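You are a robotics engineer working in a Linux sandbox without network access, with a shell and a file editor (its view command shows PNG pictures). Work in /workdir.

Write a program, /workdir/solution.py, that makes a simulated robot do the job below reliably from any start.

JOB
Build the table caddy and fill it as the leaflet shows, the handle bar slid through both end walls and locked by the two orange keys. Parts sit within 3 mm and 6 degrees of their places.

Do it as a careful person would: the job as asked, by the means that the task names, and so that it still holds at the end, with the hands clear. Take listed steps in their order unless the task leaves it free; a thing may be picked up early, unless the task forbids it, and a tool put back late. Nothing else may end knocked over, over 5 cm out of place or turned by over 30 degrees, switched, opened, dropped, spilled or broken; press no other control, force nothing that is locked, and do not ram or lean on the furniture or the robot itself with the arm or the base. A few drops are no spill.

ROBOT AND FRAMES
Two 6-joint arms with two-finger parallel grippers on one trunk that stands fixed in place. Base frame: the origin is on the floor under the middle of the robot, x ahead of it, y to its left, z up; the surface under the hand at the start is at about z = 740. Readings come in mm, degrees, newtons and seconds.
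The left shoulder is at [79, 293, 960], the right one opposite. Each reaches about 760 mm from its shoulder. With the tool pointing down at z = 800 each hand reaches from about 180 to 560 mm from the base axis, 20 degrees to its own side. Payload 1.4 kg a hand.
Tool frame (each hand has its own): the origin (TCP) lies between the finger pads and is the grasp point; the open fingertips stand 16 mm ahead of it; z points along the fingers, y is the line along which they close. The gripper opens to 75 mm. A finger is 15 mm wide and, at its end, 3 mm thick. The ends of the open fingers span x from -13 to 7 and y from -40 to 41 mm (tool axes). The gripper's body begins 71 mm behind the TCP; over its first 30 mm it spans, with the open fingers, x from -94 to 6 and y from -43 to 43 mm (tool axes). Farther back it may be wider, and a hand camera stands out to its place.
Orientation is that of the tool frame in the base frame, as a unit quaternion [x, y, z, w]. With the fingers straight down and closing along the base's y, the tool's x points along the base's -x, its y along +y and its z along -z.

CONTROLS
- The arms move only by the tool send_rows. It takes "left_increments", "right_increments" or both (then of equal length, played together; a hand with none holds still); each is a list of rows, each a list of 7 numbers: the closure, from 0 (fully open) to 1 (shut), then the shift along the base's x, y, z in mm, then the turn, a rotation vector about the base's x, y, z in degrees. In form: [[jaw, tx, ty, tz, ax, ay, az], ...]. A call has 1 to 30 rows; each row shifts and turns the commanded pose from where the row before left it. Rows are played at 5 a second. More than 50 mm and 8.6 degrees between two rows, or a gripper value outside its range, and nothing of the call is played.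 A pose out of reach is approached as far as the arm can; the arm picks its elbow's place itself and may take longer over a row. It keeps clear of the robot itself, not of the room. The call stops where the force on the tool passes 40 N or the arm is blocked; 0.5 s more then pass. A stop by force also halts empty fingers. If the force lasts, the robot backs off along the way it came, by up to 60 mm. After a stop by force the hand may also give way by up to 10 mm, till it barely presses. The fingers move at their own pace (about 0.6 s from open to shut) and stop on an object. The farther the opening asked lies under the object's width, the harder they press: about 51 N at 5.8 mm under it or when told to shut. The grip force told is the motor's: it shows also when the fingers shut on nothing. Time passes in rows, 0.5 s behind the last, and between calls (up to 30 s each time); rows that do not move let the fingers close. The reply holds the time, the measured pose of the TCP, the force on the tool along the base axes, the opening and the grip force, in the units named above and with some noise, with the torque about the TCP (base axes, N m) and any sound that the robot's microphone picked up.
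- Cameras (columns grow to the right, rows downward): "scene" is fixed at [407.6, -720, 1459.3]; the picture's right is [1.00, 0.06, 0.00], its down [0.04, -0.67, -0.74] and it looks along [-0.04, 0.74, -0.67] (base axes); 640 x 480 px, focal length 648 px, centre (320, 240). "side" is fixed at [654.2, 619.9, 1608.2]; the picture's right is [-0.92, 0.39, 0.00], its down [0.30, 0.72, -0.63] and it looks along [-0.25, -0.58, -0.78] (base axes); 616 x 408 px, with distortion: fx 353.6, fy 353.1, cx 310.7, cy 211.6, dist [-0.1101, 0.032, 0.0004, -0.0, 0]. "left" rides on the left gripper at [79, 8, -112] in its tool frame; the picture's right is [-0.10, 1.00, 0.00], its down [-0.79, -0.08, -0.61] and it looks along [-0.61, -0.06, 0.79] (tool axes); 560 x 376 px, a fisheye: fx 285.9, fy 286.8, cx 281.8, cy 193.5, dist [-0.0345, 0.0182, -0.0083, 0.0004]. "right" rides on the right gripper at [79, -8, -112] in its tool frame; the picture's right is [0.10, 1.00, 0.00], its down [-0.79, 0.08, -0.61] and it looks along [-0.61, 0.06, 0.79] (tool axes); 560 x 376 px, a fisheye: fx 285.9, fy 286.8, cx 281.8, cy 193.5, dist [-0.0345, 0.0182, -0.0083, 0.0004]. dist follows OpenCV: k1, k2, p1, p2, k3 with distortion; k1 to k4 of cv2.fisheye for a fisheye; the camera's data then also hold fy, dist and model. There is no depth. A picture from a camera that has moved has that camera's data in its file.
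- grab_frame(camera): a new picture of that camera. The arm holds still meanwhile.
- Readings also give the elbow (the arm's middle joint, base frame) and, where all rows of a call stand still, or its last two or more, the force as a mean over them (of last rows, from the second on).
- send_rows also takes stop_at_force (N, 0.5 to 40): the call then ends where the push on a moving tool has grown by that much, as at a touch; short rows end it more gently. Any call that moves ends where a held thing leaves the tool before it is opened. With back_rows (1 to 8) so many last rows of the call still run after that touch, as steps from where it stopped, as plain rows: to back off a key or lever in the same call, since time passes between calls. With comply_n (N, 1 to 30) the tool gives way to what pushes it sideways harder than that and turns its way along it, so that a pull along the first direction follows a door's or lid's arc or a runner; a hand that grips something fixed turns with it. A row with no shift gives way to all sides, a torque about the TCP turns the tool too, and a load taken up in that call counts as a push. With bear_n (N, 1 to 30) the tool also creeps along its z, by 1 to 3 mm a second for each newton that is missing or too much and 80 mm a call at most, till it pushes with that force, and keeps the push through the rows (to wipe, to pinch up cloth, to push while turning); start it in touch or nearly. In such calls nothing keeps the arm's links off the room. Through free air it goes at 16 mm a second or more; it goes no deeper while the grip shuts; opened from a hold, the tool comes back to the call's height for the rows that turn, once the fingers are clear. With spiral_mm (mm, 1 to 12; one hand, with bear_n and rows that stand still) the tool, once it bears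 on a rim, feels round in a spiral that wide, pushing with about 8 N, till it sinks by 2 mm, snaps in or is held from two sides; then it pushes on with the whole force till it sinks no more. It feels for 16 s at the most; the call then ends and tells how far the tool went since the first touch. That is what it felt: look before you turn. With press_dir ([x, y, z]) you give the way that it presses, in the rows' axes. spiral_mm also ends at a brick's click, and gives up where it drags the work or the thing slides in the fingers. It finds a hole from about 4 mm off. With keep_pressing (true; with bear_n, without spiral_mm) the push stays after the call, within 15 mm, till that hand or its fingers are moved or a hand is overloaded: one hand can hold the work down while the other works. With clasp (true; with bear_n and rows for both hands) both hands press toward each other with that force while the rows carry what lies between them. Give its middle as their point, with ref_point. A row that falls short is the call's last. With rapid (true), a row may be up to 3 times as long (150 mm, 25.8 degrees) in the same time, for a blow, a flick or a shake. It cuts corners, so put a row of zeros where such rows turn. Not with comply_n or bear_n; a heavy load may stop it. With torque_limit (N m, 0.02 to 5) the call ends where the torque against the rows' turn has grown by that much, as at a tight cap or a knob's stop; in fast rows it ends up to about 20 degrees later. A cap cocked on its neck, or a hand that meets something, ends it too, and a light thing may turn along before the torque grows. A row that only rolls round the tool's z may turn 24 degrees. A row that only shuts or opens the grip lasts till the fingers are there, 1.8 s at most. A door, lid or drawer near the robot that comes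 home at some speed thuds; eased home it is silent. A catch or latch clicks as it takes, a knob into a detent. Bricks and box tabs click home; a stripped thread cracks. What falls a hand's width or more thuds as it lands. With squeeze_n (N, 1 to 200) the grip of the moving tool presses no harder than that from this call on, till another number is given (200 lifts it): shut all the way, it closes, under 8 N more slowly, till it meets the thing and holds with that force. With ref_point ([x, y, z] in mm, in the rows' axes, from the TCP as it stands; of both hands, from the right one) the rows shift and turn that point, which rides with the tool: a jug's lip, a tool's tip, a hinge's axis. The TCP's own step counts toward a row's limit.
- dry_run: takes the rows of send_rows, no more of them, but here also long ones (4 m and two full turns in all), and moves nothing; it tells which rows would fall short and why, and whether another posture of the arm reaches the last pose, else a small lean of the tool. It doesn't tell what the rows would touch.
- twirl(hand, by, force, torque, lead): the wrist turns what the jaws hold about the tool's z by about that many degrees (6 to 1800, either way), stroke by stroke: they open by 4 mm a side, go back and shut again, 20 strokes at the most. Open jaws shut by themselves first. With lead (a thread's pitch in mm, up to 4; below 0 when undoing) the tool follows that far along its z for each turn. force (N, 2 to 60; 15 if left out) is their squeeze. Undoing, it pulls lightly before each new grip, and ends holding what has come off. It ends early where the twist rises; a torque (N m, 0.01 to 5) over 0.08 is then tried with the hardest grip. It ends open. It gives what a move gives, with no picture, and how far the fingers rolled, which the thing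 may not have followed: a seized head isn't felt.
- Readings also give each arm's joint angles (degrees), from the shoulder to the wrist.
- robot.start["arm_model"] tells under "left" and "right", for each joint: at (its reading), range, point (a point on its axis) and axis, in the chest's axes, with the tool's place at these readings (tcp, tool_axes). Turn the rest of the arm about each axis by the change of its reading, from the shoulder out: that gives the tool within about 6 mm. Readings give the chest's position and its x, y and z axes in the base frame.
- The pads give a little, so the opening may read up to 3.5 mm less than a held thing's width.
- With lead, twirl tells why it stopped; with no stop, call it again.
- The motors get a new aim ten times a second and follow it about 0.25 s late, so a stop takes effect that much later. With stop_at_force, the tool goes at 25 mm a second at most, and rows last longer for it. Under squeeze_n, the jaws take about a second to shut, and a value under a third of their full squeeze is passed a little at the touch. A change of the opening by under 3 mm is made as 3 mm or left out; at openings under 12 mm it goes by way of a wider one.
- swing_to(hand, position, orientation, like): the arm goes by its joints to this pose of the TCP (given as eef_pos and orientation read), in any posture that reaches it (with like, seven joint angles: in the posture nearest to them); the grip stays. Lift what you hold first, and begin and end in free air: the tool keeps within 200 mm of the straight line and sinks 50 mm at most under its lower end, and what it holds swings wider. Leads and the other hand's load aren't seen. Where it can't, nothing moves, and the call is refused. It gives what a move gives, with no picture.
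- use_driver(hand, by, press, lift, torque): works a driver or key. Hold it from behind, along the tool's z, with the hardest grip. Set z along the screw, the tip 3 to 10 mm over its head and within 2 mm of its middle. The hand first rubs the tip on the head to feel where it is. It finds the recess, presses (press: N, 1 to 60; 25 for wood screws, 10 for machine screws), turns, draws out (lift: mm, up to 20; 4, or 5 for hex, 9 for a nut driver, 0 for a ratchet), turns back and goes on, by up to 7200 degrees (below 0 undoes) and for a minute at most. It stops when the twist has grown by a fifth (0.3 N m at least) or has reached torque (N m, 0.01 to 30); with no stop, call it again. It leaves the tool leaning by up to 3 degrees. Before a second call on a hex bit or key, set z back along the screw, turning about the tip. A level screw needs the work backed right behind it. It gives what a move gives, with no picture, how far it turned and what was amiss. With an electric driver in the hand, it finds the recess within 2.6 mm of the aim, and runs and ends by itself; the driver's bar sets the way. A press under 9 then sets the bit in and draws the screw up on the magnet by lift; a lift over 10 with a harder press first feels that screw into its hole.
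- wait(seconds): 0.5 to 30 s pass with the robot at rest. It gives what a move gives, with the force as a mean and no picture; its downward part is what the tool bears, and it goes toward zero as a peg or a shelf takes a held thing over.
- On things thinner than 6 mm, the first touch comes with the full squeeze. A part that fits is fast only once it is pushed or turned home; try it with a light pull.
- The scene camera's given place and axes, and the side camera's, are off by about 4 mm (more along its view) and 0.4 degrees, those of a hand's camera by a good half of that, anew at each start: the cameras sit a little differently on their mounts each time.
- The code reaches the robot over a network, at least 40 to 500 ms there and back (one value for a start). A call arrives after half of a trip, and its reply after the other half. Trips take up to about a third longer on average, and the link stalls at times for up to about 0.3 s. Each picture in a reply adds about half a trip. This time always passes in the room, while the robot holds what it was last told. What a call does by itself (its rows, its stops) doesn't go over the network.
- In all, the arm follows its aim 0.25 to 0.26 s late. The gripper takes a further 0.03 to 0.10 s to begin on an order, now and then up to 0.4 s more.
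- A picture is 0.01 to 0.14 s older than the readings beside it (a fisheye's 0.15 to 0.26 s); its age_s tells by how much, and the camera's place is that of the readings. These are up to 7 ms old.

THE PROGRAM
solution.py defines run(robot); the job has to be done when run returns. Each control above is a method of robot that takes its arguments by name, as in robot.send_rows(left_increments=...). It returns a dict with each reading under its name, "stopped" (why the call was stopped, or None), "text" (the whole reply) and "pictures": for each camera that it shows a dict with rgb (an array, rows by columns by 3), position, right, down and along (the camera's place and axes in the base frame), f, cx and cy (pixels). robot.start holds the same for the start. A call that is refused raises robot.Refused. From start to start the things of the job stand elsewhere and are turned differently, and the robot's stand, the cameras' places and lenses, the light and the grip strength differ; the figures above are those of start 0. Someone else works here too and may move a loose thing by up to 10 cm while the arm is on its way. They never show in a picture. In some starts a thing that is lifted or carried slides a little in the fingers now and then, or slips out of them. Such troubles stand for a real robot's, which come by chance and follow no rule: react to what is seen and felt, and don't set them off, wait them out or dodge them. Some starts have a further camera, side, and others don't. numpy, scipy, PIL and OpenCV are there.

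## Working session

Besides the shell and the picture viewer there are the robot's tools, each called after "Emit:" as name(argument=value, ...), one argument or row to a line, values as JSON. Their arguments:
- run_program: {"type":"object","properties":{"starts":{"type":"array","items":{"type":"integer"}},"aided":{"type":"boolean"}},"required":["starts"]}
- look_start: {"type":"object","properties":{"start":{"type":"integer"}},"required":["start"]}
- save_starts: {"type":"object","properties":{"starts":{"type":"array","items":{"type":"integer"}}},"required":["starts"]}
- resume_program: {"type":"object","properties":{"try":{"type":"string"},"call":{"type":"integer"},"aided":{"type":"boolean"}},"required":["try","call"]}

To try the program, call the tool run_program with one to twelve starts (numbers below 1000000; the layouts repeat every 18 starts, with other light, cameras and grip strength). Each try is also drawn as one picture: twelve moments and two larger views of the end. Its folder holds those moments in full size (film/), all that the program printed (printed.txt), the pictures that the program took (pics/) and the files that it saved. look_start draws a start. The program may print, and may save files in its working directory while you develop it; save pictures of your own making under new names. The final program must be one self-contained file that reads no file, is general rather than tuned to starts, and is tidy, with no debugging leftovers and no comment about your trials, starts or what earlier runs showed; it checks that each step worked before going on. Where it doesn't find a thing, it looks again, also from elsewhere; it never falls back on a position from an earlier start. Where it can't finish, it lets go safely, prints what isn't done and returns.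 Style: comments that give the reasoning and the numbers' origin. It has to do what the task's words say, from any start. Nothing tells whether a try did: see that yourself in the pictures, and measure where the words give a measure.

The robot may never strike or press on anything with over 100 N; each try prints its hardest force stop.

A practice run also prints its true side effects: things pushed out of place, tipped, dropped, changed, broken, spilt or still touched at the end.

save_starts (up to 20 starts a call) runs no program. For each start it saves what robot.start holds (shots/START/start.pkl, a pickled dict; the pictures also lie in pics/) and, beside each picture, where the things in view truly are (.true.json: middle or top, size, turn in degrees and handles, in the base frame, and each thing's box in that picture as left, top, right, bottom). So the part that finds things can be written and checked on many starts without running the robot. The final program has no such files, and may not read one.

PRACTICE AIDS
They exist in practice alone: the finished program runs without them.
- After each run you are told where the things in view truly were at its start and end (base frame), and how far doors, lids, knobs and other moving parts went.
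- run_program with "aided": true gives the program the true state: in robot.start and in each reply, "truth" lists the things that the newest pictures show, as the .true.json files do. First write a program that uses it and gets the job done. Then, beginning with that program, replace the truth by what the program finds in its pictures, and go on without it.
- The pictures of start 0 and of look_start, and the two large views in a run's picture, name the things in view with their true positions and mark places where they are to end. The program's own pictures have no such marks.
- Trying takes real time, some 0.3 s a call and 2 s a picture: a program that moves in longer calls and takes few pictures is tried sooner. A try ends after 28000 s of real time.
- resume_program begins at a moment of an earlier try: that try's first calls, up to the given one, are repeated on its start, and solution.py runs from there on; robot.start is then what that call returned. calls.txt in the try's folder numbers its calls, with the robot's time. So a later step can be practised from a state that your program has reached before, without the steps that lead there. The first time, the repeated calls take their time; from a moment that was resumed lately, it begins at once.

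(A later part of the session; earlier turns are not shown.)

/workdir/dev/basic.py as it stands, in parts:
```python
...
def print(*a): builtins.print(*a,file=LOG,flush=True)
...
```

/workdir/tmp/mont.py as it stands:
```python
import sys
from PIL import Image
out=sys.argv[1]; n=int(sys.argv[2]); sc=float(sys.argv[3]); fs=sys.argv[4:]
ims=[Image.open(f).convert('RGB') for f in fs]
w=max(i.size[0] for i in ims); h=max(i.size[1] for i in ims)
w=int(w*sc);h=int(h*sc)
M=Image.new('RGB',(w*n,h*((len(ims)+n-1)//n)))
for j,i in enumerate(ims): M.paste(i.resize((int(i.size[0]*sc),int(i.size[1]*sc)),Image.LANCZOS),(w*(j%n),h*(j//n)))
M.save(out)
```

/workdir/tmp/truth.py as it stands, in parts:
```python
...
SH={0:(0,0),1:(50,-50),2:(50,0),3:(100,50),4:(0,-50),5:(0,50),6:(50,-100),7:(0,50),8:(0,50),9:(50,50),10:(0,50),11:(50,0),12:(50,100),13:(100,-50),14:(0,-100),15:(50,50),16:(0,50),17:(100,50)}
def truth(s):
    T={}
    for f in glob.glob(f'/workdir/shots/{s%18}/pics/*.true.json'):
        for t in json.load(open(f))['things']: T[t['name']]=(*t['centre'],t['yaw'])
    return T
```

```bash
cd /workdir; cat dev/s60_plan.py dev/s70_shop.py
```

```text
from s50_hand import *
from scipy.sparse.csgraph import dijkstra

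# ---------------------------------------------------------------- planning

# The robot's own beam and mast, with some room to spare.
STAND = [(Lump([(x, y, z) for x in xs for y in ys for z in zs]), np.eye(4))
         for xs, ys, zs in (((-100, 150), (-420, 420), (0, 905)), ((-45, 45), (-45, 45), (0, 1700)))]
# The leaflet stands behind the work and leans back by 36 degrees.
BACKDROP = Lump([(x, y, z) for x, z in ((0, 0), (200, 275), (200, 0)) for y in (-700, 900)])


def room_around(centres, radii, bodies, far=60.0):
    """The least gap (at most `far`) between the balls of each pose and the bodies or the table."""
    points, radius = centres.reshape(-1, 3), np.broadcast_to(radii, centres.shape[:2]).ravel()
    gaps = np.minimum(points[:, 2] - TABLE - radius, far)
    low, high = points - (radius + far)[:, None], points + (radius + far)[:, None]
    for shape, place in bodies:
        frame = place @ shape.axes
        corners = put(frame, shape.corners)
        near = np.flatnonzero(low[:, 2] < corners[:, 2].max())
        near = near[np.all((low[near, :2] < corners.max(0)[:2]) & (high[near, :2] > corners.min(0)[:2]), 1)]
        gaps[near] = np.minimum(gaps[near], shape.distance(put(inv(frame), points[near])) - radius[near])
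    return gaps.reshape(centres.shape[:2]).min(1)


def tool_room(tools, balls, bodies):
    tools = np.reshape(tools, (-1, 4, 4))
    return room_around(np.einsum("nij,bj->nbi", tools[:, :3, :3], balls[:, :3]) + tools[:, None, :3, 3], balls[:, 3], bodies)


def between(centres, radii, others, their_radii):
    """The least gap between two sets of balls, pose by pose."""
    squares = np.sum(centres ** 2, -1)[..., None] + np.sum(others ** 2, -1)[..., None, :] - 2 * centres @ np.swapaxes(others, -1, -2)
    return (np.sqrt(np.maximum(squares, 0)) - radii[:, None] - their_radii).min((-2, -1))


def arm_room(hand, q, balls, bodies, partner=None):
    """The least gap between an arm and the bodies, itself and its partner's balls."""
    centres, radii = hand.balls(q, balls)
    gaps = np.minimum(room_around(centres[:, :-1], radii[:-1], bodies + STAND), room_self(centres, radii))
    if partner is not None:   # the robot keeps its arms apart by itself, which would spoil a planned move
        gaps = np.minimum(gaps, between(centres, radii, *partner) - 15)
    return gaps


def room_self(centres, radii):
    big = np.flatnonzero(radii[:-11] > 7)
    return 50 + 5 * between(centres[:, big], radii[big], centres[:, -8:], radii[-8:])   # its own links need no room to spare


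def strain(hand, q):
    """Grows as joints near their limits; infinite past them."""
    margin = hand.chain.margin(q)
    return np.where(margin.min(-1) > 2.5, np.sum(np.exp(-np.maximum(margin, 0) / [8, 8, 14, 6, 12, 8]), -1), np.inf)


def shortest(nodes, lengths, passable):
    """The nodes on the shortest way from the first to the second, testing only the legs that are asked for."""
    lengths, tested = lengths + 1.0, set()
    for _ in range(150):
        far, before = dijkstra(np.where(np.isfinite(lengths), lengths, 0), indices=0, return_predecessors=True)
        if not np.isfinite(far[1]):
            break
        way = [1]
        while way[0]:
            way.insert(0, before[way[0]])
        for leg in zip(way, way[1:]):
            if leg not in tested and not passable(*leg):
                lengths[leg] = lengths[leg[::-1]] = np.inf
                break
            tested.add(leg)
        else:
            return [nodes[i] for i in way[1:]]
    return None


def plan_way(hand, start, goal, balls, bodies, partner, rng, upright=None):
    """Corners of a free way in joint space. upright: a direction (tool axes) that has to keep pointing up."""
    def room(q):
        gaps = arm_room(hand, q, balls, bodies, partner)
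        return gaps if upright is None else np.where(hand.arm.place(q)[0][:, 2, :3] @ upright > 0.85, gaps, -99)

    ends = np.array([start, goal])
    end_tools, end_room = hand.arm.place(ends)[0], room(ends)

    def free_of_all(q, wanted):
        # near the two ends the way can be no freer than they are
        away = np.linalg.norm(hand.arm.place(q)[0][:, None, :3, 3] - end_tools[:, :3, 3], axis=2)
        return room(q) > np.minimum(wanted, (end_room - 2 + 0.25 * away).min(1))

    for wanted, count in ((22, 0), (22, 160), (12, 400)):
        shares, reach = np.clip(rng.uniform(-0.6, 1.6, count), 0, 1), rng.uniform(0.15, 1, (count, 1))
        lifted = hand.arm.place(start + shares[:, None] * (goal - start))[0]
        inward = unit((hand.chain.root - lifted[:, :3, 3]) * (1, 1, 0))
        lifted[:, :3, 3] += reach * (rng.uniform(40, 190, (count, 1)) * Z + rng.uniform(-20, 130, (count, 1)) * inward + rng.normal(0, 30, (count, 3)))
        swung = start + shares[:, None] * (goal - start) + reach * rng.normal([0, -18, 8, 0, 0, 0], [14, 12, 12, 12, 10, 10], (count, 6))
        nodes = np.vstack([hand.arm.solve(lifted), swung])
        nodes = nodes[hand.chain.margin(nodes).min(1) > 3]
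        nodes = np.vstack([ends, nodes[free_of_all(nodes, wanted + 4)]]) if len(nodes) else ends
        places = hand.arm.place(nodes)[0][:, :3, 3]
        lengths = np.linalg.norm(places[:, None] - places, axis=2) + 3 * np.linalg.norm(nodes[:, None] - nodes, axis=2)
        crowded = np.r_[0, 0, 60 - np.minimum(room(nodes[2:]), 60)] if len(nodes) > 2 else np.zeros(2)

        def passable(i, j):
            return free_of_all(np.linspace(nodes[i], nodes[j], int(lengths[i, j] / 18) + 3), wanted).all()

        way = shortest(nodes, lengths + 40 + crowded + crowded[:, None], passable)
        if way:
            return way
    return None


class Part(Frame):
    """A thing to be moved, with the ways to hold it."""

    def __init__(self, belief, name, shape, width, spots, standoff, lift, entry, force=200):
        """width: where it is held; spots: (x, z, cost) for the pads; standoff: how far back the fingers are clear of it;
        lift: how far up it is clear of its rack; entry: how far above its seat it first touches; force: the squeeze."""
        super().__init__(belief, name, shape)
        self.width, self.standoff, self.lift, self.entry, self.force = width, standoff, lift, entry, force
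        self.round, self.skin, self.seated = isinstance(shape, Bottle), skin(shape), False
        self.opening = width + (24 if self.round else 16)
        self.turns = np.array([level(0, 0, 0, yaw) for yaw in range(0, 360, 15 if self.round else 180)])
        pad = pose((0, 0, -10))   # the pads' middle is 10 mm ahead of the TCP
        leans = range(-45, 46, 9) if self.round else range(-72, 73, 8)
        self.grips = np.array([pose((x, 0, z), rot(Y, lean) @ DOWN) @ pad for x, z, _ in spots for lean in leans])
        self.grip_costs = np.array([cost + (lean / 55) ** 2 for _, _, cost in spots for lean in leans])
        # A sheet out of reach is taken with the hand leaning out of its plane; it straightens as it leaves the rack.
        self.tilts = [0] if self.round or width > 6 else [0, 4, -4, 7, -7, 10, -10, 13, -13, 16, -16]
        own = tool_room(pose((0, 0, 2 * TABLE)) @ self.grips, BODY_BALLS, [(shape, pose((0, 0, 2 * TABLE)))])
        self.grips, self.grip_costs = self.grips[own > 2], self.grip_costs[own > 2]

    def balls(self, grip):
        """The hand with this part in it."""
        return np.vstack([hand_balls(self.width), np.c_[put(inv(grip), self.skin[:, :3]), self.skin[:, 3]]])


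def tilted(degrees):
    return pose((0, 0, 10)) @ pose(r=rot(X, degrees)) @ pose((0, 0, -10))


def stations(part, tools, rise, release):
    """For tool poses at the part: those poses, the ones with the fingers drawn back, and the lifted ones."""
    return np.stack([tools, tools @ pose((0, 0, -release)), pose(rise) @ tools], -3)


def station_costs(hand, part, tools, rise, bodies, opening, partner=None):
    """What it costs to hold the part with the tool at each of these poses, to come or go, and to lift it."""
    shape, poses = tools.shape[:-2], stations(part, tools.reshape(-1, 4, 4), rise, part.standoff)
    q = hand.arm.solve(poses)
    costs = strain(hand, q).max(1)
    fit = np.flatnonzero(np.isfinite(costs))
    if len(fit) and bodies is not None:
        middle = np.concatenate([q[fit], (q[fit, :1] + q[fit, 1:]) / 2], 1)
        gaps = arm_room(hand, middle.reshape(-1, 6), hand_balls(opening), bodies, partner).reshape(len(fit), -1).min(1)
        costs[fit] += np.where(gaps > 1.5, 2 * np.exp(-np.maximum(gaps, 0) / 5), np.inf)
    return costs.reshape(shape)


def pick_costs(hand, part, place, bodies):
    """For each of the part's grips: the least cost of taking it from `place`, and the tool's pose on the part for that."""
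    costs, tools = np.full(len(part.grips), np.inf), part.grips.copy()
    for tilt in part.tilts:
        todo = np.flatnonzero(costs > abs(tilt) / 2)
        if len(todo) == 0 or np.min(costs) < abs(tilt) / 2 - 2:
            break
        options = part.turns @ (part.grips[todo] @ tilted(tilt))[:, None]
        tried = station_costs(hand, part, place @ options, part.lift * Z, bodies, part.opening + abs(tilt) / 2) + abs(tilt) / 2
        better = tried.min(1) < costs[todo]
        costs[todo[better]], tools[todo[better]] = tried.min(1)[better], options[np.arange(len(todo)), tried.argmin(1)][better]
    return costs + part.grip_costs, tools
from s60_plan import *
import copy

# ---------------------------------------------------------------- the robot at its table

REST = np.array([10.0, -22, 88, 97, 0, 0])   # drawn back and up, out of the other arm's way
IN_RACK = np.array([0.2, 0.2, 0.05, 0.5, 0.05, 0.1])   # a sheet's play in its slot
IN_HAND = np.array([1.2, 0.3, 1.2, 0.4, 1.2, 0.3])     # between the pads a sheet can only sit off within its plane


def tabbed(belief, name, shape):
    return Part(belief, name, shape, 6, [(0, 21, 0), (-12, 26, 0.3), (12, 26, 0.3)], 42, 22, 9)


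def end_wall(belief):
    spots = [(0, 113, 0)] + [(side * x, z, cost) for x, z, cost in ((17, 103, 0.2), (32, 82, 0.6), (48, 58, 1.2)) for side in (1, -1)]
    return Part(belief, "end wall", END_WALL, 6, spots, 48, 24, 48)


def bottle(belief, name, profiles, paint):
    """Bottles are held by their caps, which stay above the walls."""
    (radius, low), (_, high) = profiles[1][:2]
    return Part(belief, name, Bottle(profiles, paint), 2 * radius, [(0, (low + high) / 2 + 1.7, 0)], 40, 15, 48, 20)


class Workshop:
    def __init__(self, robot):
        self.robot, self.belief = robot, Belief()
        belief, self.rng = self.belief, self.belief.rng
        self.hands = [Hand(robot, belief, side) for side in ("left", "right")]
        self.left_rack, self.right_rack = Frame(belief, "left rack", LEFT_RACK), Frame(belief, "right rack", RIGHT_RACK)
        self.key_block, self.cradle = Frame(belief, "key block", KEY_BLOCK), Frame(belief, "cradle", CRADLE)
        self.base = Frame(belief, "base", BASE)
        self.walls = [tabbed(belief, "side wall", SIDE_WALL), tabbed(belief, "tabbed divider", DIVIDER), tabbed(belief, "side wall", SIDE_WALL)]
        self.cross = Part(belief, "cross divider", CROSS, 6, [(side * x, 34, x / 60) for x in (15, 22, 29, 36) for side in (1, -1)], 32, 24, 48)
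        self.ends = [end_wall(belief), end_wall(belief)]
        self.bottles = [bottle(belief, "salt shaker", SHAKER, WHITE), bottle(belief, "pepper shaker", SHAKER, BLACK),
                        bottle(belief, "sauce bottle", SQUEEZER, RED), bottle(belief, "mustard bottle", SQUEEZER, YELLOW)]
        self.bar = Part(belief, "handle bar", BAR, 16, [(-78, 0.5, 0), (78, 0.5, 0)], 30, 25, 0)
        self.keys = [Part(belief, "key", KEY, 6, [(0, 20, 0)], 28, 26, 17) for _ in range(2)]
        self.things = [self.left_rack, self.right_rack, self.key_block, self.cradle, self.base, *self.walls, self.cross,
                       *self.ends, *self.bottles, self.bar, *self.keys]

    def partner(self, hand):
        return self.hands[hand is self.hands[0]]

    def bodies(self, but=()):
        return [(thing.shape, thing.pose()) for thing in self.things if thing.known() and thing not in but]

    def obstacles(self, but=(), reach=0.0):
        """The leaflet stands just behind the racks, except where a thing to be reached shows that it doesn't."""
        back = max(self.right_rack.pose()[0, 3] + 82, reach + 35)
        return self.bodies(but) + [(BACKDROP, pose((back, 0, TABLE)))]

    def occluders(self, but):
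        return self.bodies(but) + [body for hand in self.hands for body in hand_bodies(hand.pose(), hand.opening)]

    def picture(self, name):
        reply = self.robot.wait(seconds=0.5)   # the joints creep for a moment, and the picture is older than the readings
        for hand in self.hands:
            hand.read(reply)
        return View(self.robot.grab_frame(camera=name)["pictures"][name])

    def look(self, hand):
        """Refine all that this hand's camera sees. Gives each visible thing's support."""
        self.view = self.picture(hand.side)
        return self.belief.fit(self.view, hand.camera, [thing for thing in self.things if thing.known()], self.occluders)

    def sight_fingertips(self, hand, view):
        for tip, side in zip(hand.tips, (1, -1)):
            tip.attach(hand.tool, pose((0, side * hand.opening / 2, 0)), np.array([0.1, 0.15, 0.1, 0, 0, 0]))
        return self.belief.settle(view, hand.camera, hand.tips, lambda things: [])

    # ------------------------------------------------ planned moves

    def balls_of(self, hand):
        return hand_balls(hand.opening) if hand.load is None else hand.load.balls(inv(hand.load.local()))

    def swept(self, hand, q=None):
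        centres, radii = hand.balls(hand.q if q is None else q, self.balls_of(hand))
        return centres.reshape(-1, 3), np.tile(radii, len(centres))

    def go(self, hand, goal):
        """Travel to these angles along a free way; the other arm draws back if it has to."""
        other, load = self.partner(hand), hand.load
        reach = hand.arm.place(np.array([hand.q, goal]))[0][:, 0, 3].max()
        upright = load.local()[:3, 2] if load is not None and load.round else None
        while True:
            resting = np.abs(other.q - REST).max() < 3
            if resting or between(*self.swept(hand, goal), *self.swept(other)) > 25:
                way = plan_way(hand, hand.q, goal, self.balls_of(hand), self.obstacles([load], reach), self.swept(other), self.rng, upright)
                if way:
                    return hand.travel(way)
            if resting or goal is REST:
                raise Trouble(f"no free way for the {hand.side} hand")
            self.go(other, REST)

    def viewpoints(self, hand, target, bodies, keep_off, count=5000):
        """Random arm poses that are free and have the target in the clear part of the picture, above the fingertips."""
        rng = self.rng
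        off, side = np.radians(rng.uniform(6, 45, count)), np.radians(rng.uniform(-30, 30, count))
        spot = hand.camera.local()[:3, 3] + rng.uniform(180, 340, (count, 1)) * np.c_[
            -np.sin(off) * np.cos(side), np.sin(side), np.cos(off) * np.cos(side)]
        azimuth = np.degrees(np.arctan2(*(target - hand.chain.root)[1::-1]))
        tools = hand.chain.place(rng.uniform([azimuth - 30, 0, 90, 10, -65, -105], [azimuth + 30, 0, 90, 115, 65, 105], (count, 6)))[0]
        tools[:, :3, 3] = target - np.einsum("nij,nj->ni", tools[:, :3, :3], spot)
        q = hand.arm.solve(tools)
        q = q[hand.chain.margin(q).min(1) > 6]
        big = keep_off[1] > 20
        q = q[arm_room(hand, q, BODY_BALLS[-4:-2], [], (keep_off[0][big], keep_off[1][big])) > 12]   # a quick first sieve
        return q[arm_room(hand, q, hand_balls(hand.opening), bodies, keep_off) > 12]

    def insight(self, hand, tool, held, targets, bodies, spot):
        """What a picture from this tool pose would tell about the held body's pose against the targets, as an inverse covariance."""
        view = copy.copy(hand.lens)
        view.pose = tool @ hand.camera.local()
        edges = view.edges([held] + targets + bodies + hand_bodies(tool, hand.opening), 1 + len(targets))
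        rows = np.sum(view.slopes(edges["point"]) * edges["normal"][:, :, None], 1) @ twists(pose(spot))
        return np.linalg.inv(sum(np.linalg.inv(rows[own].T @ rows[own] + 0.02 * np.eye(6)) for own in (edges["body"] == 0, edges["body"] > 0)))

    def watch(self, worker, tools, spot, targets):
        """Bring the other hand's camera to where it best shows the worker's load (with the tool at tools[0]) against the targets.

        It keeps clear of the worker at all these tool poses."""
        hand, load = self.partner(worker), worker.load
        keep_off = self.swept(worker, np.vstack([worker.solve(tools), worker.q]))
        bodies = self.obstacles([load])
        held, seen = (load.shape, tools[0] @ load.local()), [(thing.shape, thing.pose()) for thing in targets]
        rest = self.bodies([load, *targets])
        known = self.insight(worker, tools[0], held, seen, rest, spot) + 0.1 * np.eye(6)
        rest = rest + hand_bodies(tools[0], worker.opening)
        options = self.viewpoints(hand, spot, bodies, keep_off)
        eyes = (hand.arm.place(options)[0] @ hand.camera.local())[:, :3, 3] - spot
        options = options[np.argsort(np.linalg.norm(eyes, axis=1) + 0.5 * eyes[:, 2] + self.rng.uniform(0, 90, len(eyes)))[:28]]
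        if arm_room(hand, hand.q, hand_balls(hand.opening), bodies, keep_off)[0] > 7:
            options = np.vstack([options, hand.q])
        weights = np.array([1, 1, 0.5, 0.3, 0.3, 0.5])
        costs = [np.sqrt(weights @ np.diag(np.linalg.inv(known + self.insight(hand, hand.arm.place(q)[0], held, seen, rest, spot))))
                 * (1 if np.array_equal(q, hand.q) else 1.2 + np.abs(q - hand.q).max() / 600) for q in options]
        for q in options[np.argsort(costs)[:6]]:
            if np.array_equal(q, hand.q):
                return
            way = plan_way(hand, hand.q, q, hand_balls(hand.opening), bodies, self.swept(worker), self.rng)
            if way:
                return hand.travel(way)
        self.go(hand, REST)
```

```bash
cd /workdir; cat dev/s80_hold.py dev/s85_build.py dev/harness.py dev/tools.py; cat tmp/fd.py tmp/fd2.py tmp/truth.py
```

```text
from s70_shop import *

# ---------------------------------------------------------------- taking and carrying

PAD = np.array([0, 0, 10.0])


def squared(part, grip):
    """The pads press a part flat between them: the nearest grip for which that holds."""
    closing = unit(grip[:3, 1] * ((1, 1, 0) if part.round else (0, 1, 0)))
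    r, pad = turn(np.cross(grip[:3, 1], closing)) @ grip[:3, :3], put(grip, PAD)
    return pose(pad - (pad @ closing) * closing - r @ PAD, r)


class Handler(Workshop):
    def seat_costs(self, hand, part, seat, grips):
        """The cost of putting the part down with each grip, for each way round that it fits."""
        bodies = self.obstacles([part], seat[0, 3] + 60)
        return station_costs(hand, part, seat @ part.turns @ grips[:, None], (part.entry + 12) * Z, bodies, part.width + 8)

    def choose(self, part, seat):
        """The hand and the tool's pose on the part that suit both taking and seating it."""
        options = []
        for hand in self.hands:
            costs, tools = pick_costs(hand, part, part.pose(), self.obstacles([part], part.pose()[0, 3]))
            fit = np.flatnonzero(np.isfinite(costs))
            if len(fit):
                costs[fit] += self.seat_costs(hand, part, seat, part.grips[fit]).min(1)
            options.append((costs.min(), hand, tools[costs.argmin()]))
        cost, hand, grip = min(options, key=lambda option: option[0])
        if not np.isfinite(cost):
            raise Trouble(f"no way to hold the {part.name}")
        return hand, grip

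    def take(self, hand, part, grip):
        back = pose((0, 0, -part.standoff))
        self.go(hand, hand.solve(part.pose() @ grip @ back))
        support = self.look(hand)
        if support.get(part, 1) < 0.3:
            raise Trouble(f"the {part.name} isn't where it was")
        hand.open(part.opening)
        hand.arrive(part.pose() @ grip @ back, 2.0)
        hand.glide(part.pose() @ grip)
        self.look(hand)
        hand.arrive(part.pose() @ grip, 1.0)
        grip = squared(part, inv(part.pose()) @ hand.pose())
        hand.shut(part.force)
        if abs(hand.opening - part.width + 1.5) > 3:
            raise Trouble(f"missed the {part.name}")
        if part.round:
            grip = level(0, 0, 0, 90 - np.degrees(np.arctan2(grip[1, 1], grip[0, 1]))) @ grip
        hand.load = part.attach(hand.tool, inv(grip), IN_HAND)
        hand.glide(shifted(hand.pose(), part.lift * Z), 4, pressed=True)

    def hover(self, hand, seat, targets):
        """Carry the load over its seat (given in the base's axes) and bring the other camera up. Gives the seat, turned the best way."""
        part = hand.load
        grip = inv(part.local())
        costs = self.seat_costs(hand, part, self.base.pose() @ seat, grip[None])[0]
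        if not np.isfinite(costs.min()):
            raise Trouble(f"can't reach the {part.name}'s place")
        seat = seat @ part.turns[costs.argmin()]
        tools = stations(part, self.base.pose() @ seat @ grip, (part.entry + 12) * Z, part.standoff)
        self.go(hand, hand.solve(tools[2]))
        self.watch(hand, tools[::-1], (self.base.pose() @ seat)[:3, 3], targets)
        return seat

    def inspect(self, hand):
        """Look at the load from both hands."""
        return [self.look(one) for one in (self.partner(hand), hand)]

    def offset(self, part, seat):
        """How far a part is from its seat, along and about the seat's axes."""
        return np.concatenate(gap(np.eye(4), inv(self.base.pose() @ seat) @ part.pose()))

    def tool_for(self, hand, seat, offset):
        return self.base.pose() @ seat @ offset @ inv(hand.load.local())
from s80_hold import *

# ---------------------------------------------------------------- the job's steps

SEATED = np.array([0.3, 0.3, 0.5, 0.7, 0.2, 0.2])


class Builder(Handler):
    def pass_gate(self, hand, seat, out, gate, depth=6):
        """Move the load toward its seat past the distance `gate`, at which it may catch on a rim. out: the way back."""
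        part = hand.load
        for attempt in range(10):
            hand.arrive(self.tool_for(hand, seat, pose((gate + 4) * out)), 1.0)
            self.inspect(hand)
            hand.arrive(self.tool_for(hand, seat, pose((gate + 4) * out)), 1.0)
            before = self.offset(part, seat)
            hand.trace([self.tool_for(hand, seat, pose(far * out)) for far in np.linspace(gate + 2, gate - depth, 5)], pressed=True)
            self.base.loosen(flat(0.5, 0.3))
            self.note("gate", gate, before, self.offset(part, seat))
            if self.offset(part, seat)[:3] @ out < gate - 2.5:
                return
            self.inspect(hand)
            self.note("   seen", self.offset(part, seat))
        raise Trouble(f"the {part.name} doesn't go in")

    def push_home(self, hand, seat, push=4):
        part = hand.load
        for _ in range(3):
            hand.glide(self.tool_for(hand, seat, pose(-push * Z)), 4, pressed=True)
            self.base.loosen(flat(0.5, 0.3))
            self.inspect(hand)
            self.note("home", self.offset(part, seat))
            if self.offset(part, seat)[2] < 0.8:
                return
            push += 3
        raise Trouble(f"the {part.name} doesn't go home")

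    def release(self, hand, seat):
        part = hand.load
        hand.relax()
        hand.open(part.width + 8)
        hand.load = None
        part.attach(self.base, seat, flat(1.5, 0) if part.round else SEATED)
        part.seated = True
        hand.glide(hand.pose() @ pose((0, 0, -part.standoff)), 6)
        self.base.loosen(flat(0.5, 0.3))

    def fit_part(self, part, seat, gates):
        hand, grip = self.choose(part, self.base.pose() @ seat)
        self.note(part.name, hand.side, grip[:3, 3], grip[:3, 2])
        self.take(hand, part, grip)
        seat = self.hover(hand, seat, [self.base] + [thing for thing in self.things if thing.parent is self.base])
        for gate in gates:
            self.pass_gate(hand, seat, Z, gate)
        self.push_home(hand, seat, 2 if part.round else 4)
        self.release(hand, seat)
"""dev only: logging, overlays, checkpoints, truth-based start"""
import sys,os,re,time,pickle,traceback
sys.path[:0]=['/workdir/dev','/workdir/tmp']
from s85_build import *
import tools as TL
from truth import SH,truth
np.set_printoptions(precision=2,suppress=True,linewidth=200)
class G: n=0; t=0; pic=0; last=None; t0=time.time(); log=None; truth=None
def log(*a):
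    if G.log is None: G.log=open('log.txt','a')
    print('[%d %.0fs]'%(G.n,G.t),*a,file=G.log,flush=True)
class Proxy:
    def __init__(s,r): s.r=r; s.start=r.start; s.Refused=r.Refused
    def __getattr__(s,k):
        f=getattr(s.r,k)
        def g(**kw):
            rep=f(**kw); G.n+=1; G.t=rep.get('t',G.t); G.last=rep
            if rep.get('truth'): G.truth=rep['truth']
            if rep.get('stopped'): log('STOPPED',rep['stopped'])
            for key in rep:
                if 'reach' in key or 'sound' in key or 'hear' in key: log(key,rep[key])
            return rep
        return g
def start_no(): return int(re.search(r'start(\d+)',os.getcwd()).group(1))
def snap(v,text=''):
    os.makedirs('ov',exist_ok=True); TL.save('ov/%03d.png'%G.n,TL.draw(v,2,text='%d %s'%(G.n,text)))
def short(sup): return ' '.join('%s:%d'%(t.name.replace(' ','')[:6],100*u) for t,u in sup.items())
_look=Workshop.look
def look(self,hand,*a,**k):
    sup=_look(self,hand,*a,**k); log('  look',hand.side[0],short(sup)); snap(self.view,hand.side); return sup
Workshop.look=look
def checkpoint(shop,name=''):
    r=shop.robot; shop.robot=None
    for h in shop.hands: h.robot=None
    os.makedirs('ck',exist_ok=True); pickle.dump((shop,G.n),open('ck/%d.pk'%G.n,'wb')); log('CHECKPOINT',G.n,name)
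    shop.robot=r
    for h in shop.hands: h.robot=r
def restore(robot,f):
    shop,G.n=pickle.load(open(f,'rb')); shop.robot=robot
    for h in shop.hands: h.robot=robot
    return shop
def truth_init(w,s):
    dx,dy=SH[s%18]; T=truth(s)
    w.left_rack.attach(None,level(470+dx,250+dy,758,-90),flat(2,.5)); w.right_rack.attach(None,level(470+dx,-155+dy,758,-90),flat(2,.5)); w.key_block.attach(None,level(385+dx,-295+dy,764,-90),flat(2,.5))
    for p,y in zip(w.walls,(-45,0,45)): p.attach(w.left_rack,level(0,y,0),IN_RACK)
    for p,y in zip([w.cross]+w.ends,(-45,0,45)): p.attach(w.right_rack,level(0,y,-12),IN_RACK)
    for p,y in zip(w.keys,(-22,22)): p.attach(w.key_block,level(0,y,0),IN_RACK)
    t=T['caddy base']; w.base.attach(None,level(*t[:2],752,t[3]),flat(2,1)); t=T['handle bar']; w.bar.attach(None,level(*t),flat(2,1)); w.cradle.attach(None,level(*t),EXACT)
    for p in w.bottles: p.attach(None,level(*T[p.name][:2],740),flat(2,0))
SL=[(15,0,75,85,0,10),(-5,-10,90,100,0,0),(-30,5,72,83,0,-20)]
SR=[(0,0,75,85,0,0),(15,-10,90,100,0,10),(35,5,72,83,0,20)]
def survey(w):
    truth_init(w,start_no())
    for h,P in zip(w.hands,(SL,SR)):
        for q in P: w.go(h,np.array(q,float)); w.look(h); w.sight_fingertips(h,w.view)
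def true(*names):
    return ' '.join('%s %s y%s t%s;'%(t['name'],np.int32(t['centre']),t['yaw'],t.get('tilt')) for t in G.truth or [] if any(n in t['name'] for n in names))
def main(body):
    def run(robot):
        try: body(Proxy(robot))
        except Exception: log(traceback.format_exc())
        log('real %.0f s'%(time.time()-G.t0))
    return run
def note(self,*a): log(*a,'F',*[G.last[s+'_contact_force'] for s in ('left','right') if s+'_contact_force' in G.last and self.hands[s=='right'].load])
Workshop.note=note
"""dev only: drawing"""
import pickle
from s20_view import *
def save(f,im): cv2.imwrite(f,np.ascontiguousarray(np.uint8(np.clip(im,0,255))[...,::-1]))
def draw(v,s=2,crop=None,rot180=None,text=''):
    im=cv2.resize(np.uint8(255*(v.raw/255)**.8),None,fx=s,fy=s,interpolation=cv2.INTER_CUBIC)
    def P(p): return tuple(np.int32(np.round(((p+.5)*s-.5)*16)).tolist())
    for e in v.fitted:
        for i,p in enumerate(e['at']):
            c=(0,255,255) if e['found'][i] else (255,0,0) if e['trust'][i]<.3 else (255,0,255)
            cv2.circle(im,P(p),int(6*s),c,-1,cv2.LINE_AA,4)
    if v.fisheye if rot180 is None else rot180: im=np.ascontiguousarray(im[::-1,::-1])
    if crop: im=np.ascontiguousarray(im[int(crop[1]*s):int(crop[3]*s),int(crop[0]*s):int(crop[2]*s)])
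    for i,t in enumerate(text.split('\n')): cv2.putText(im,t,(4,16+16*i),0,.5,(255,255,0),1,cv2.LINE_AA)
    return im
def mont(ims,n):
    h=max(i.shape[0] for i in ims); w=max(i.shape[1] for i in ims); M=np.zeros((h*((len(ims)+n-1)//n),w*n,3),np.uint8)
    for j,i in enumerate(ims): M[h*(j//n):h*(j//n)+i.shape[0],w*(j%n):w*(j%n)+i.shape[1]]=i
    return M
def rectify(v,T,ru,rv_,s=6):
    U,V=np.meshgrid(np.arange(ru[0],ru[1],1/s),np.arange(rv_[1],rv_[0],-1/s))
    uv=np.float32(v.pixels(put(T,np.stack([U,V,0*U],-1))))
    im=np.uint8(255*np.clip(cv2.remap(v.raw,uv,None,cv2.INTER_CUBIC)/255,0,1)**.75)
    for a in range(int(np.ceil(ru[0]/5))*5,int(ru[1]),5):
        x=int(round((a-ru[0])*s))
        if a%10==0: cv2.putText(im,str(a),(x-8,12),0,0.4,(255,0,255),1)
        for b in range(int(np.ceil(rv_[0]/5))*5,int(rv_[1]),5):
            y=int(round((rv_[1]-b)*s)); cv2.circle(im,(x,y),1 if a%10==0 and b%10==0 else 0,(0,255,255),-1)
    for b in range(int(np.ceil(rv_[0]/10))*10,int(rv_[1]),10):
        y=int(round((rv_[1]-b)*s)); cv2.putText(im,str(b),(2,y+4),0,0.4,(255,0,255),1)
    return im
import sys; sys.path.insert(0,'dev')
from harness import *
class R: pass
def robot_bodies(w): return [b for h in w.hands for b in hand_bodies(h.pose(),h.opening)+[(Balls(*(lambda c,r:(c[0],r))(*h.balls(h.q,BODY_BALLS[-3:]))),np.eye(4))]]
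def views_of(s):
    d=pickle.load(open(f'runs/009_start{s}/survey.pk','rb')); r=R(); r.start=d['start']; w=Workshop(r); truth_init(w,s); V=[]; S=None
    for x in d['views'][::-1]:
        for h in w.hands: h.read(x['rep'])
        v=View(x['pic'])
        if x['cam']=='scene': S=v
        else: w.belief.fit(v,w.hands[x['cam']=='right'].camera,w.things,w.occluders); V.append(v)
        v.prepare_search(robot_bodies(w))
    return w,S,V
if __name__=='__main__':
  for s in map(int,sys.argv[1:]):
    w,S,V=views_of(s); A=np.ones(AREA.shape[:2],bool); V=[V[i] for i in (0,1,2,3,6,7)]
    for name,vs in (('scene',[S]),('hands',V)):
        o=[]; t0=time.time()
        for t,z in ((w.left_rack,758),(w.right_rack,758),(w.key_block,764),(w.base,752),(w.bar,758)):
            g=plate_guesses(vs,t.shape,z,A,4); d=[np.linalg.norm(p[:2,3]-t.pose()[:2,3]) for p in g]; i=int(np.argmin(d)) if d else -1
            o.append('%s #%d/%d %.0fmm %.0fd'%(t.name[:5],i,len(g),d[i],wrap(yaw_of(g[i])-yaw_of(t.pose()),180)) if d else t.name+' NONE')
        print(s,name,'%.1fs'%(time.time()-t0),' | '.join(o))
    o=[]; t0=time.time(); hid=w.bodies(w.bottles)
    A=(AREA[...,0]<700)&(AREA[...,1]>-350)&(AREA[...,1]<600)&(AREA[...,0]>200)
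    for t in w.bottles:
        g=bottle_guesses(V+[S],t.shape,A,hid,3); o.append(t.name[:4]+' '+' '.join('%.2f@%.0f'%(sc,np.linalg.norm(p[:2,3]-t.pose()[:2,3])) for sc,p in g))
    print(s,'%.1fs'%(time.time()-t0),' | '.join(o),'front',table_front(V+[S],310+SH[s][0]),SH[s][0])
from fd import *
D={}
for s in map(int,sys.argv[2:]):
    w,S,V=views_of(s); 
    for v in V+[S]: v.fitted=[]
    D[s]=(w,S,[V[i] for i in (0,1,2,3,6,7)]); w.robot=None
    for h in w.hands: h.robot=None
    pickle.dump(D.pop(s),open(f'/tmp/v{s}.pk','wb'))
import json,glob
SH={0:(0,0),1:(50,-50),2:(50,0),3:(100,50),4:(0,-50),5:(0,50),6:(50,-100),7:(0,50),8:(0,50),9:(50,50),10:(0,50),11:(50,0),12:(50,100),13:(100,-50),14:(0,-100),15:(50,50),16:(0,50),17:(100,50)}
def truth(s):
    T={}
    for f in glob.glob(f'/workdir/shots/{s%18}/pics/*.true.json'):
        for t in json.load(open(f))['things']: T[t['name']]=(*t['centre'],t['yaw'])
    return T
```

```bash
cd /workdir; export OMP_NUM_THREADS=1; python tmp/mont.py tmp/a.png 3 1 shots/4/pics/*scene.png shots/0/pics/*scene.png shots/1/pics/*scene.png shots/9/pics/*scene.png shots/3/pics/*scene.png shots/16/pics/*scene.png; ls shots/4/pics; python - <<'E'
import sys; sys.path.insert(0,'tmp')
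from truth import *
for s in range(18):
    T=truth(s); print(s,SH[s],' '.join('%s(%d,%d%s)'%(k[:5],v[0],v[1],',%d'%v[3] if 'base' in k else '') for k,v in T.items() if any(n in k for n in('base','salt','pepper','sauce','mustard'))))
print(truth(4))
E
```

```text
000_left.json
000_left.png
000_left.true.json
000_right.json
000_right.png
000_right.true.json
000_scene.json
000_scene.png
000_scene.true.json
000_side.json
000_side.png
000_side.true.json
0 (0, 0) caddy(450,62,137) salt (285,369) peppe(573,254) sauce(284,30) musta(562,413)
1 (50, -50) caddy(362,-34,-75) salt (587,-56) peppe(324,263) sauce(509,34) musta(360,403)
2 (50, 0) caddy(353,31,130) salt (546,405) peppe(622,245) sauce(357,231) musta(398,323)
3 (100, 50) caddy(480,111,-34) salt (653,84) peppe(417,509) sauce(628,473) musta(433,304)
4 (0, -50) caddy(339,6,180) salt (255,154) peppe(354,388) sauce(256,274) musta(429,376)
5 (0, 50) caddy(488,89,88) salt (319,196) peppe(288,388) sauce(323,79) musta(345,312)
6 (50, -100) caddy(347,-86,24) salt (371,67) peppe(361,362) sauce(297,112) musta(519,315)
7 (0, 50) caddy(470,97,106) salt (269,480) peppe(566,234) sauce(316,140) musta(288,359)
8 (0, 50) caddy(330,71,79) salt (267,507) peppe(284,322) sauce(578,211) musta(408,428)
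9 (50, 50) caddy(610,126,176) salt (379,106) peppe(418,403) sauce(601,472) musta(375,263)
10 (0, 50) caddy(297,120,24) salt (493,164) peppe(269,263) sauce(441,68) musta(350,343)
11 (50, 0) caddy(536,42,-117) salt (619,349) peppe(331,7) sauce(373,208) musta(590,423)
12 (50, 100) caddy(493,153,-16) salt (632,394) peppe(428,298) sauce(346,424) musta(325,529)
13 (100, -50) caddy(450,30,6) salt (571,-22) peppe(435,237) sauce(354,351) musta(512,343)
14 (0, -100) caddy(297,129,-124) salt (548,-85) peppe(371,352) sauce(603,307) musta(523,331)
15 (50, 50) caddy(476,126,90) salt (627,224) peppe(473,430) sauce(322,206) musta(422,512)
16 (0, 50) caddy(370,70,-174) salt (248,-100) peppe(246,223) sauce(351,392) musta(500,499)
17 (100, 50) caddy(442,91,120) salt (615,116) peppe(502,500) sauce(353,328) musta(341,414)
{'caddy base': (339.0, 6.0, 746.0, 180.0), 'side wall': (515.0, 200.0, 778.0, -90.0), 'tabbed divider': (470.0, 200.0, 778.0, -90.0), 'cross divider': (425.0, -205.0, 770.0, -90.0), 'end wall': (515.0, -205.0, 815.0, -90.0), 'handle bar': (325.0, -180.0, 758.0, -90.0), 'orange key': (407.0, -345.0, 770.0, -90.0), 'salt shaker': (255.0, 154.0, 780.0, 157.0), 'pepper shaker': (354.0, 388.0, 780.0, 112.0), 'sauce bottle': (256.0, 274.0, 791.0, 112.0), 'mustard bottle': (429.0, 376.0, 791.0, -60.0), 'leaflet': (723.0, 84.0, 873.0, -96.0)}
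```

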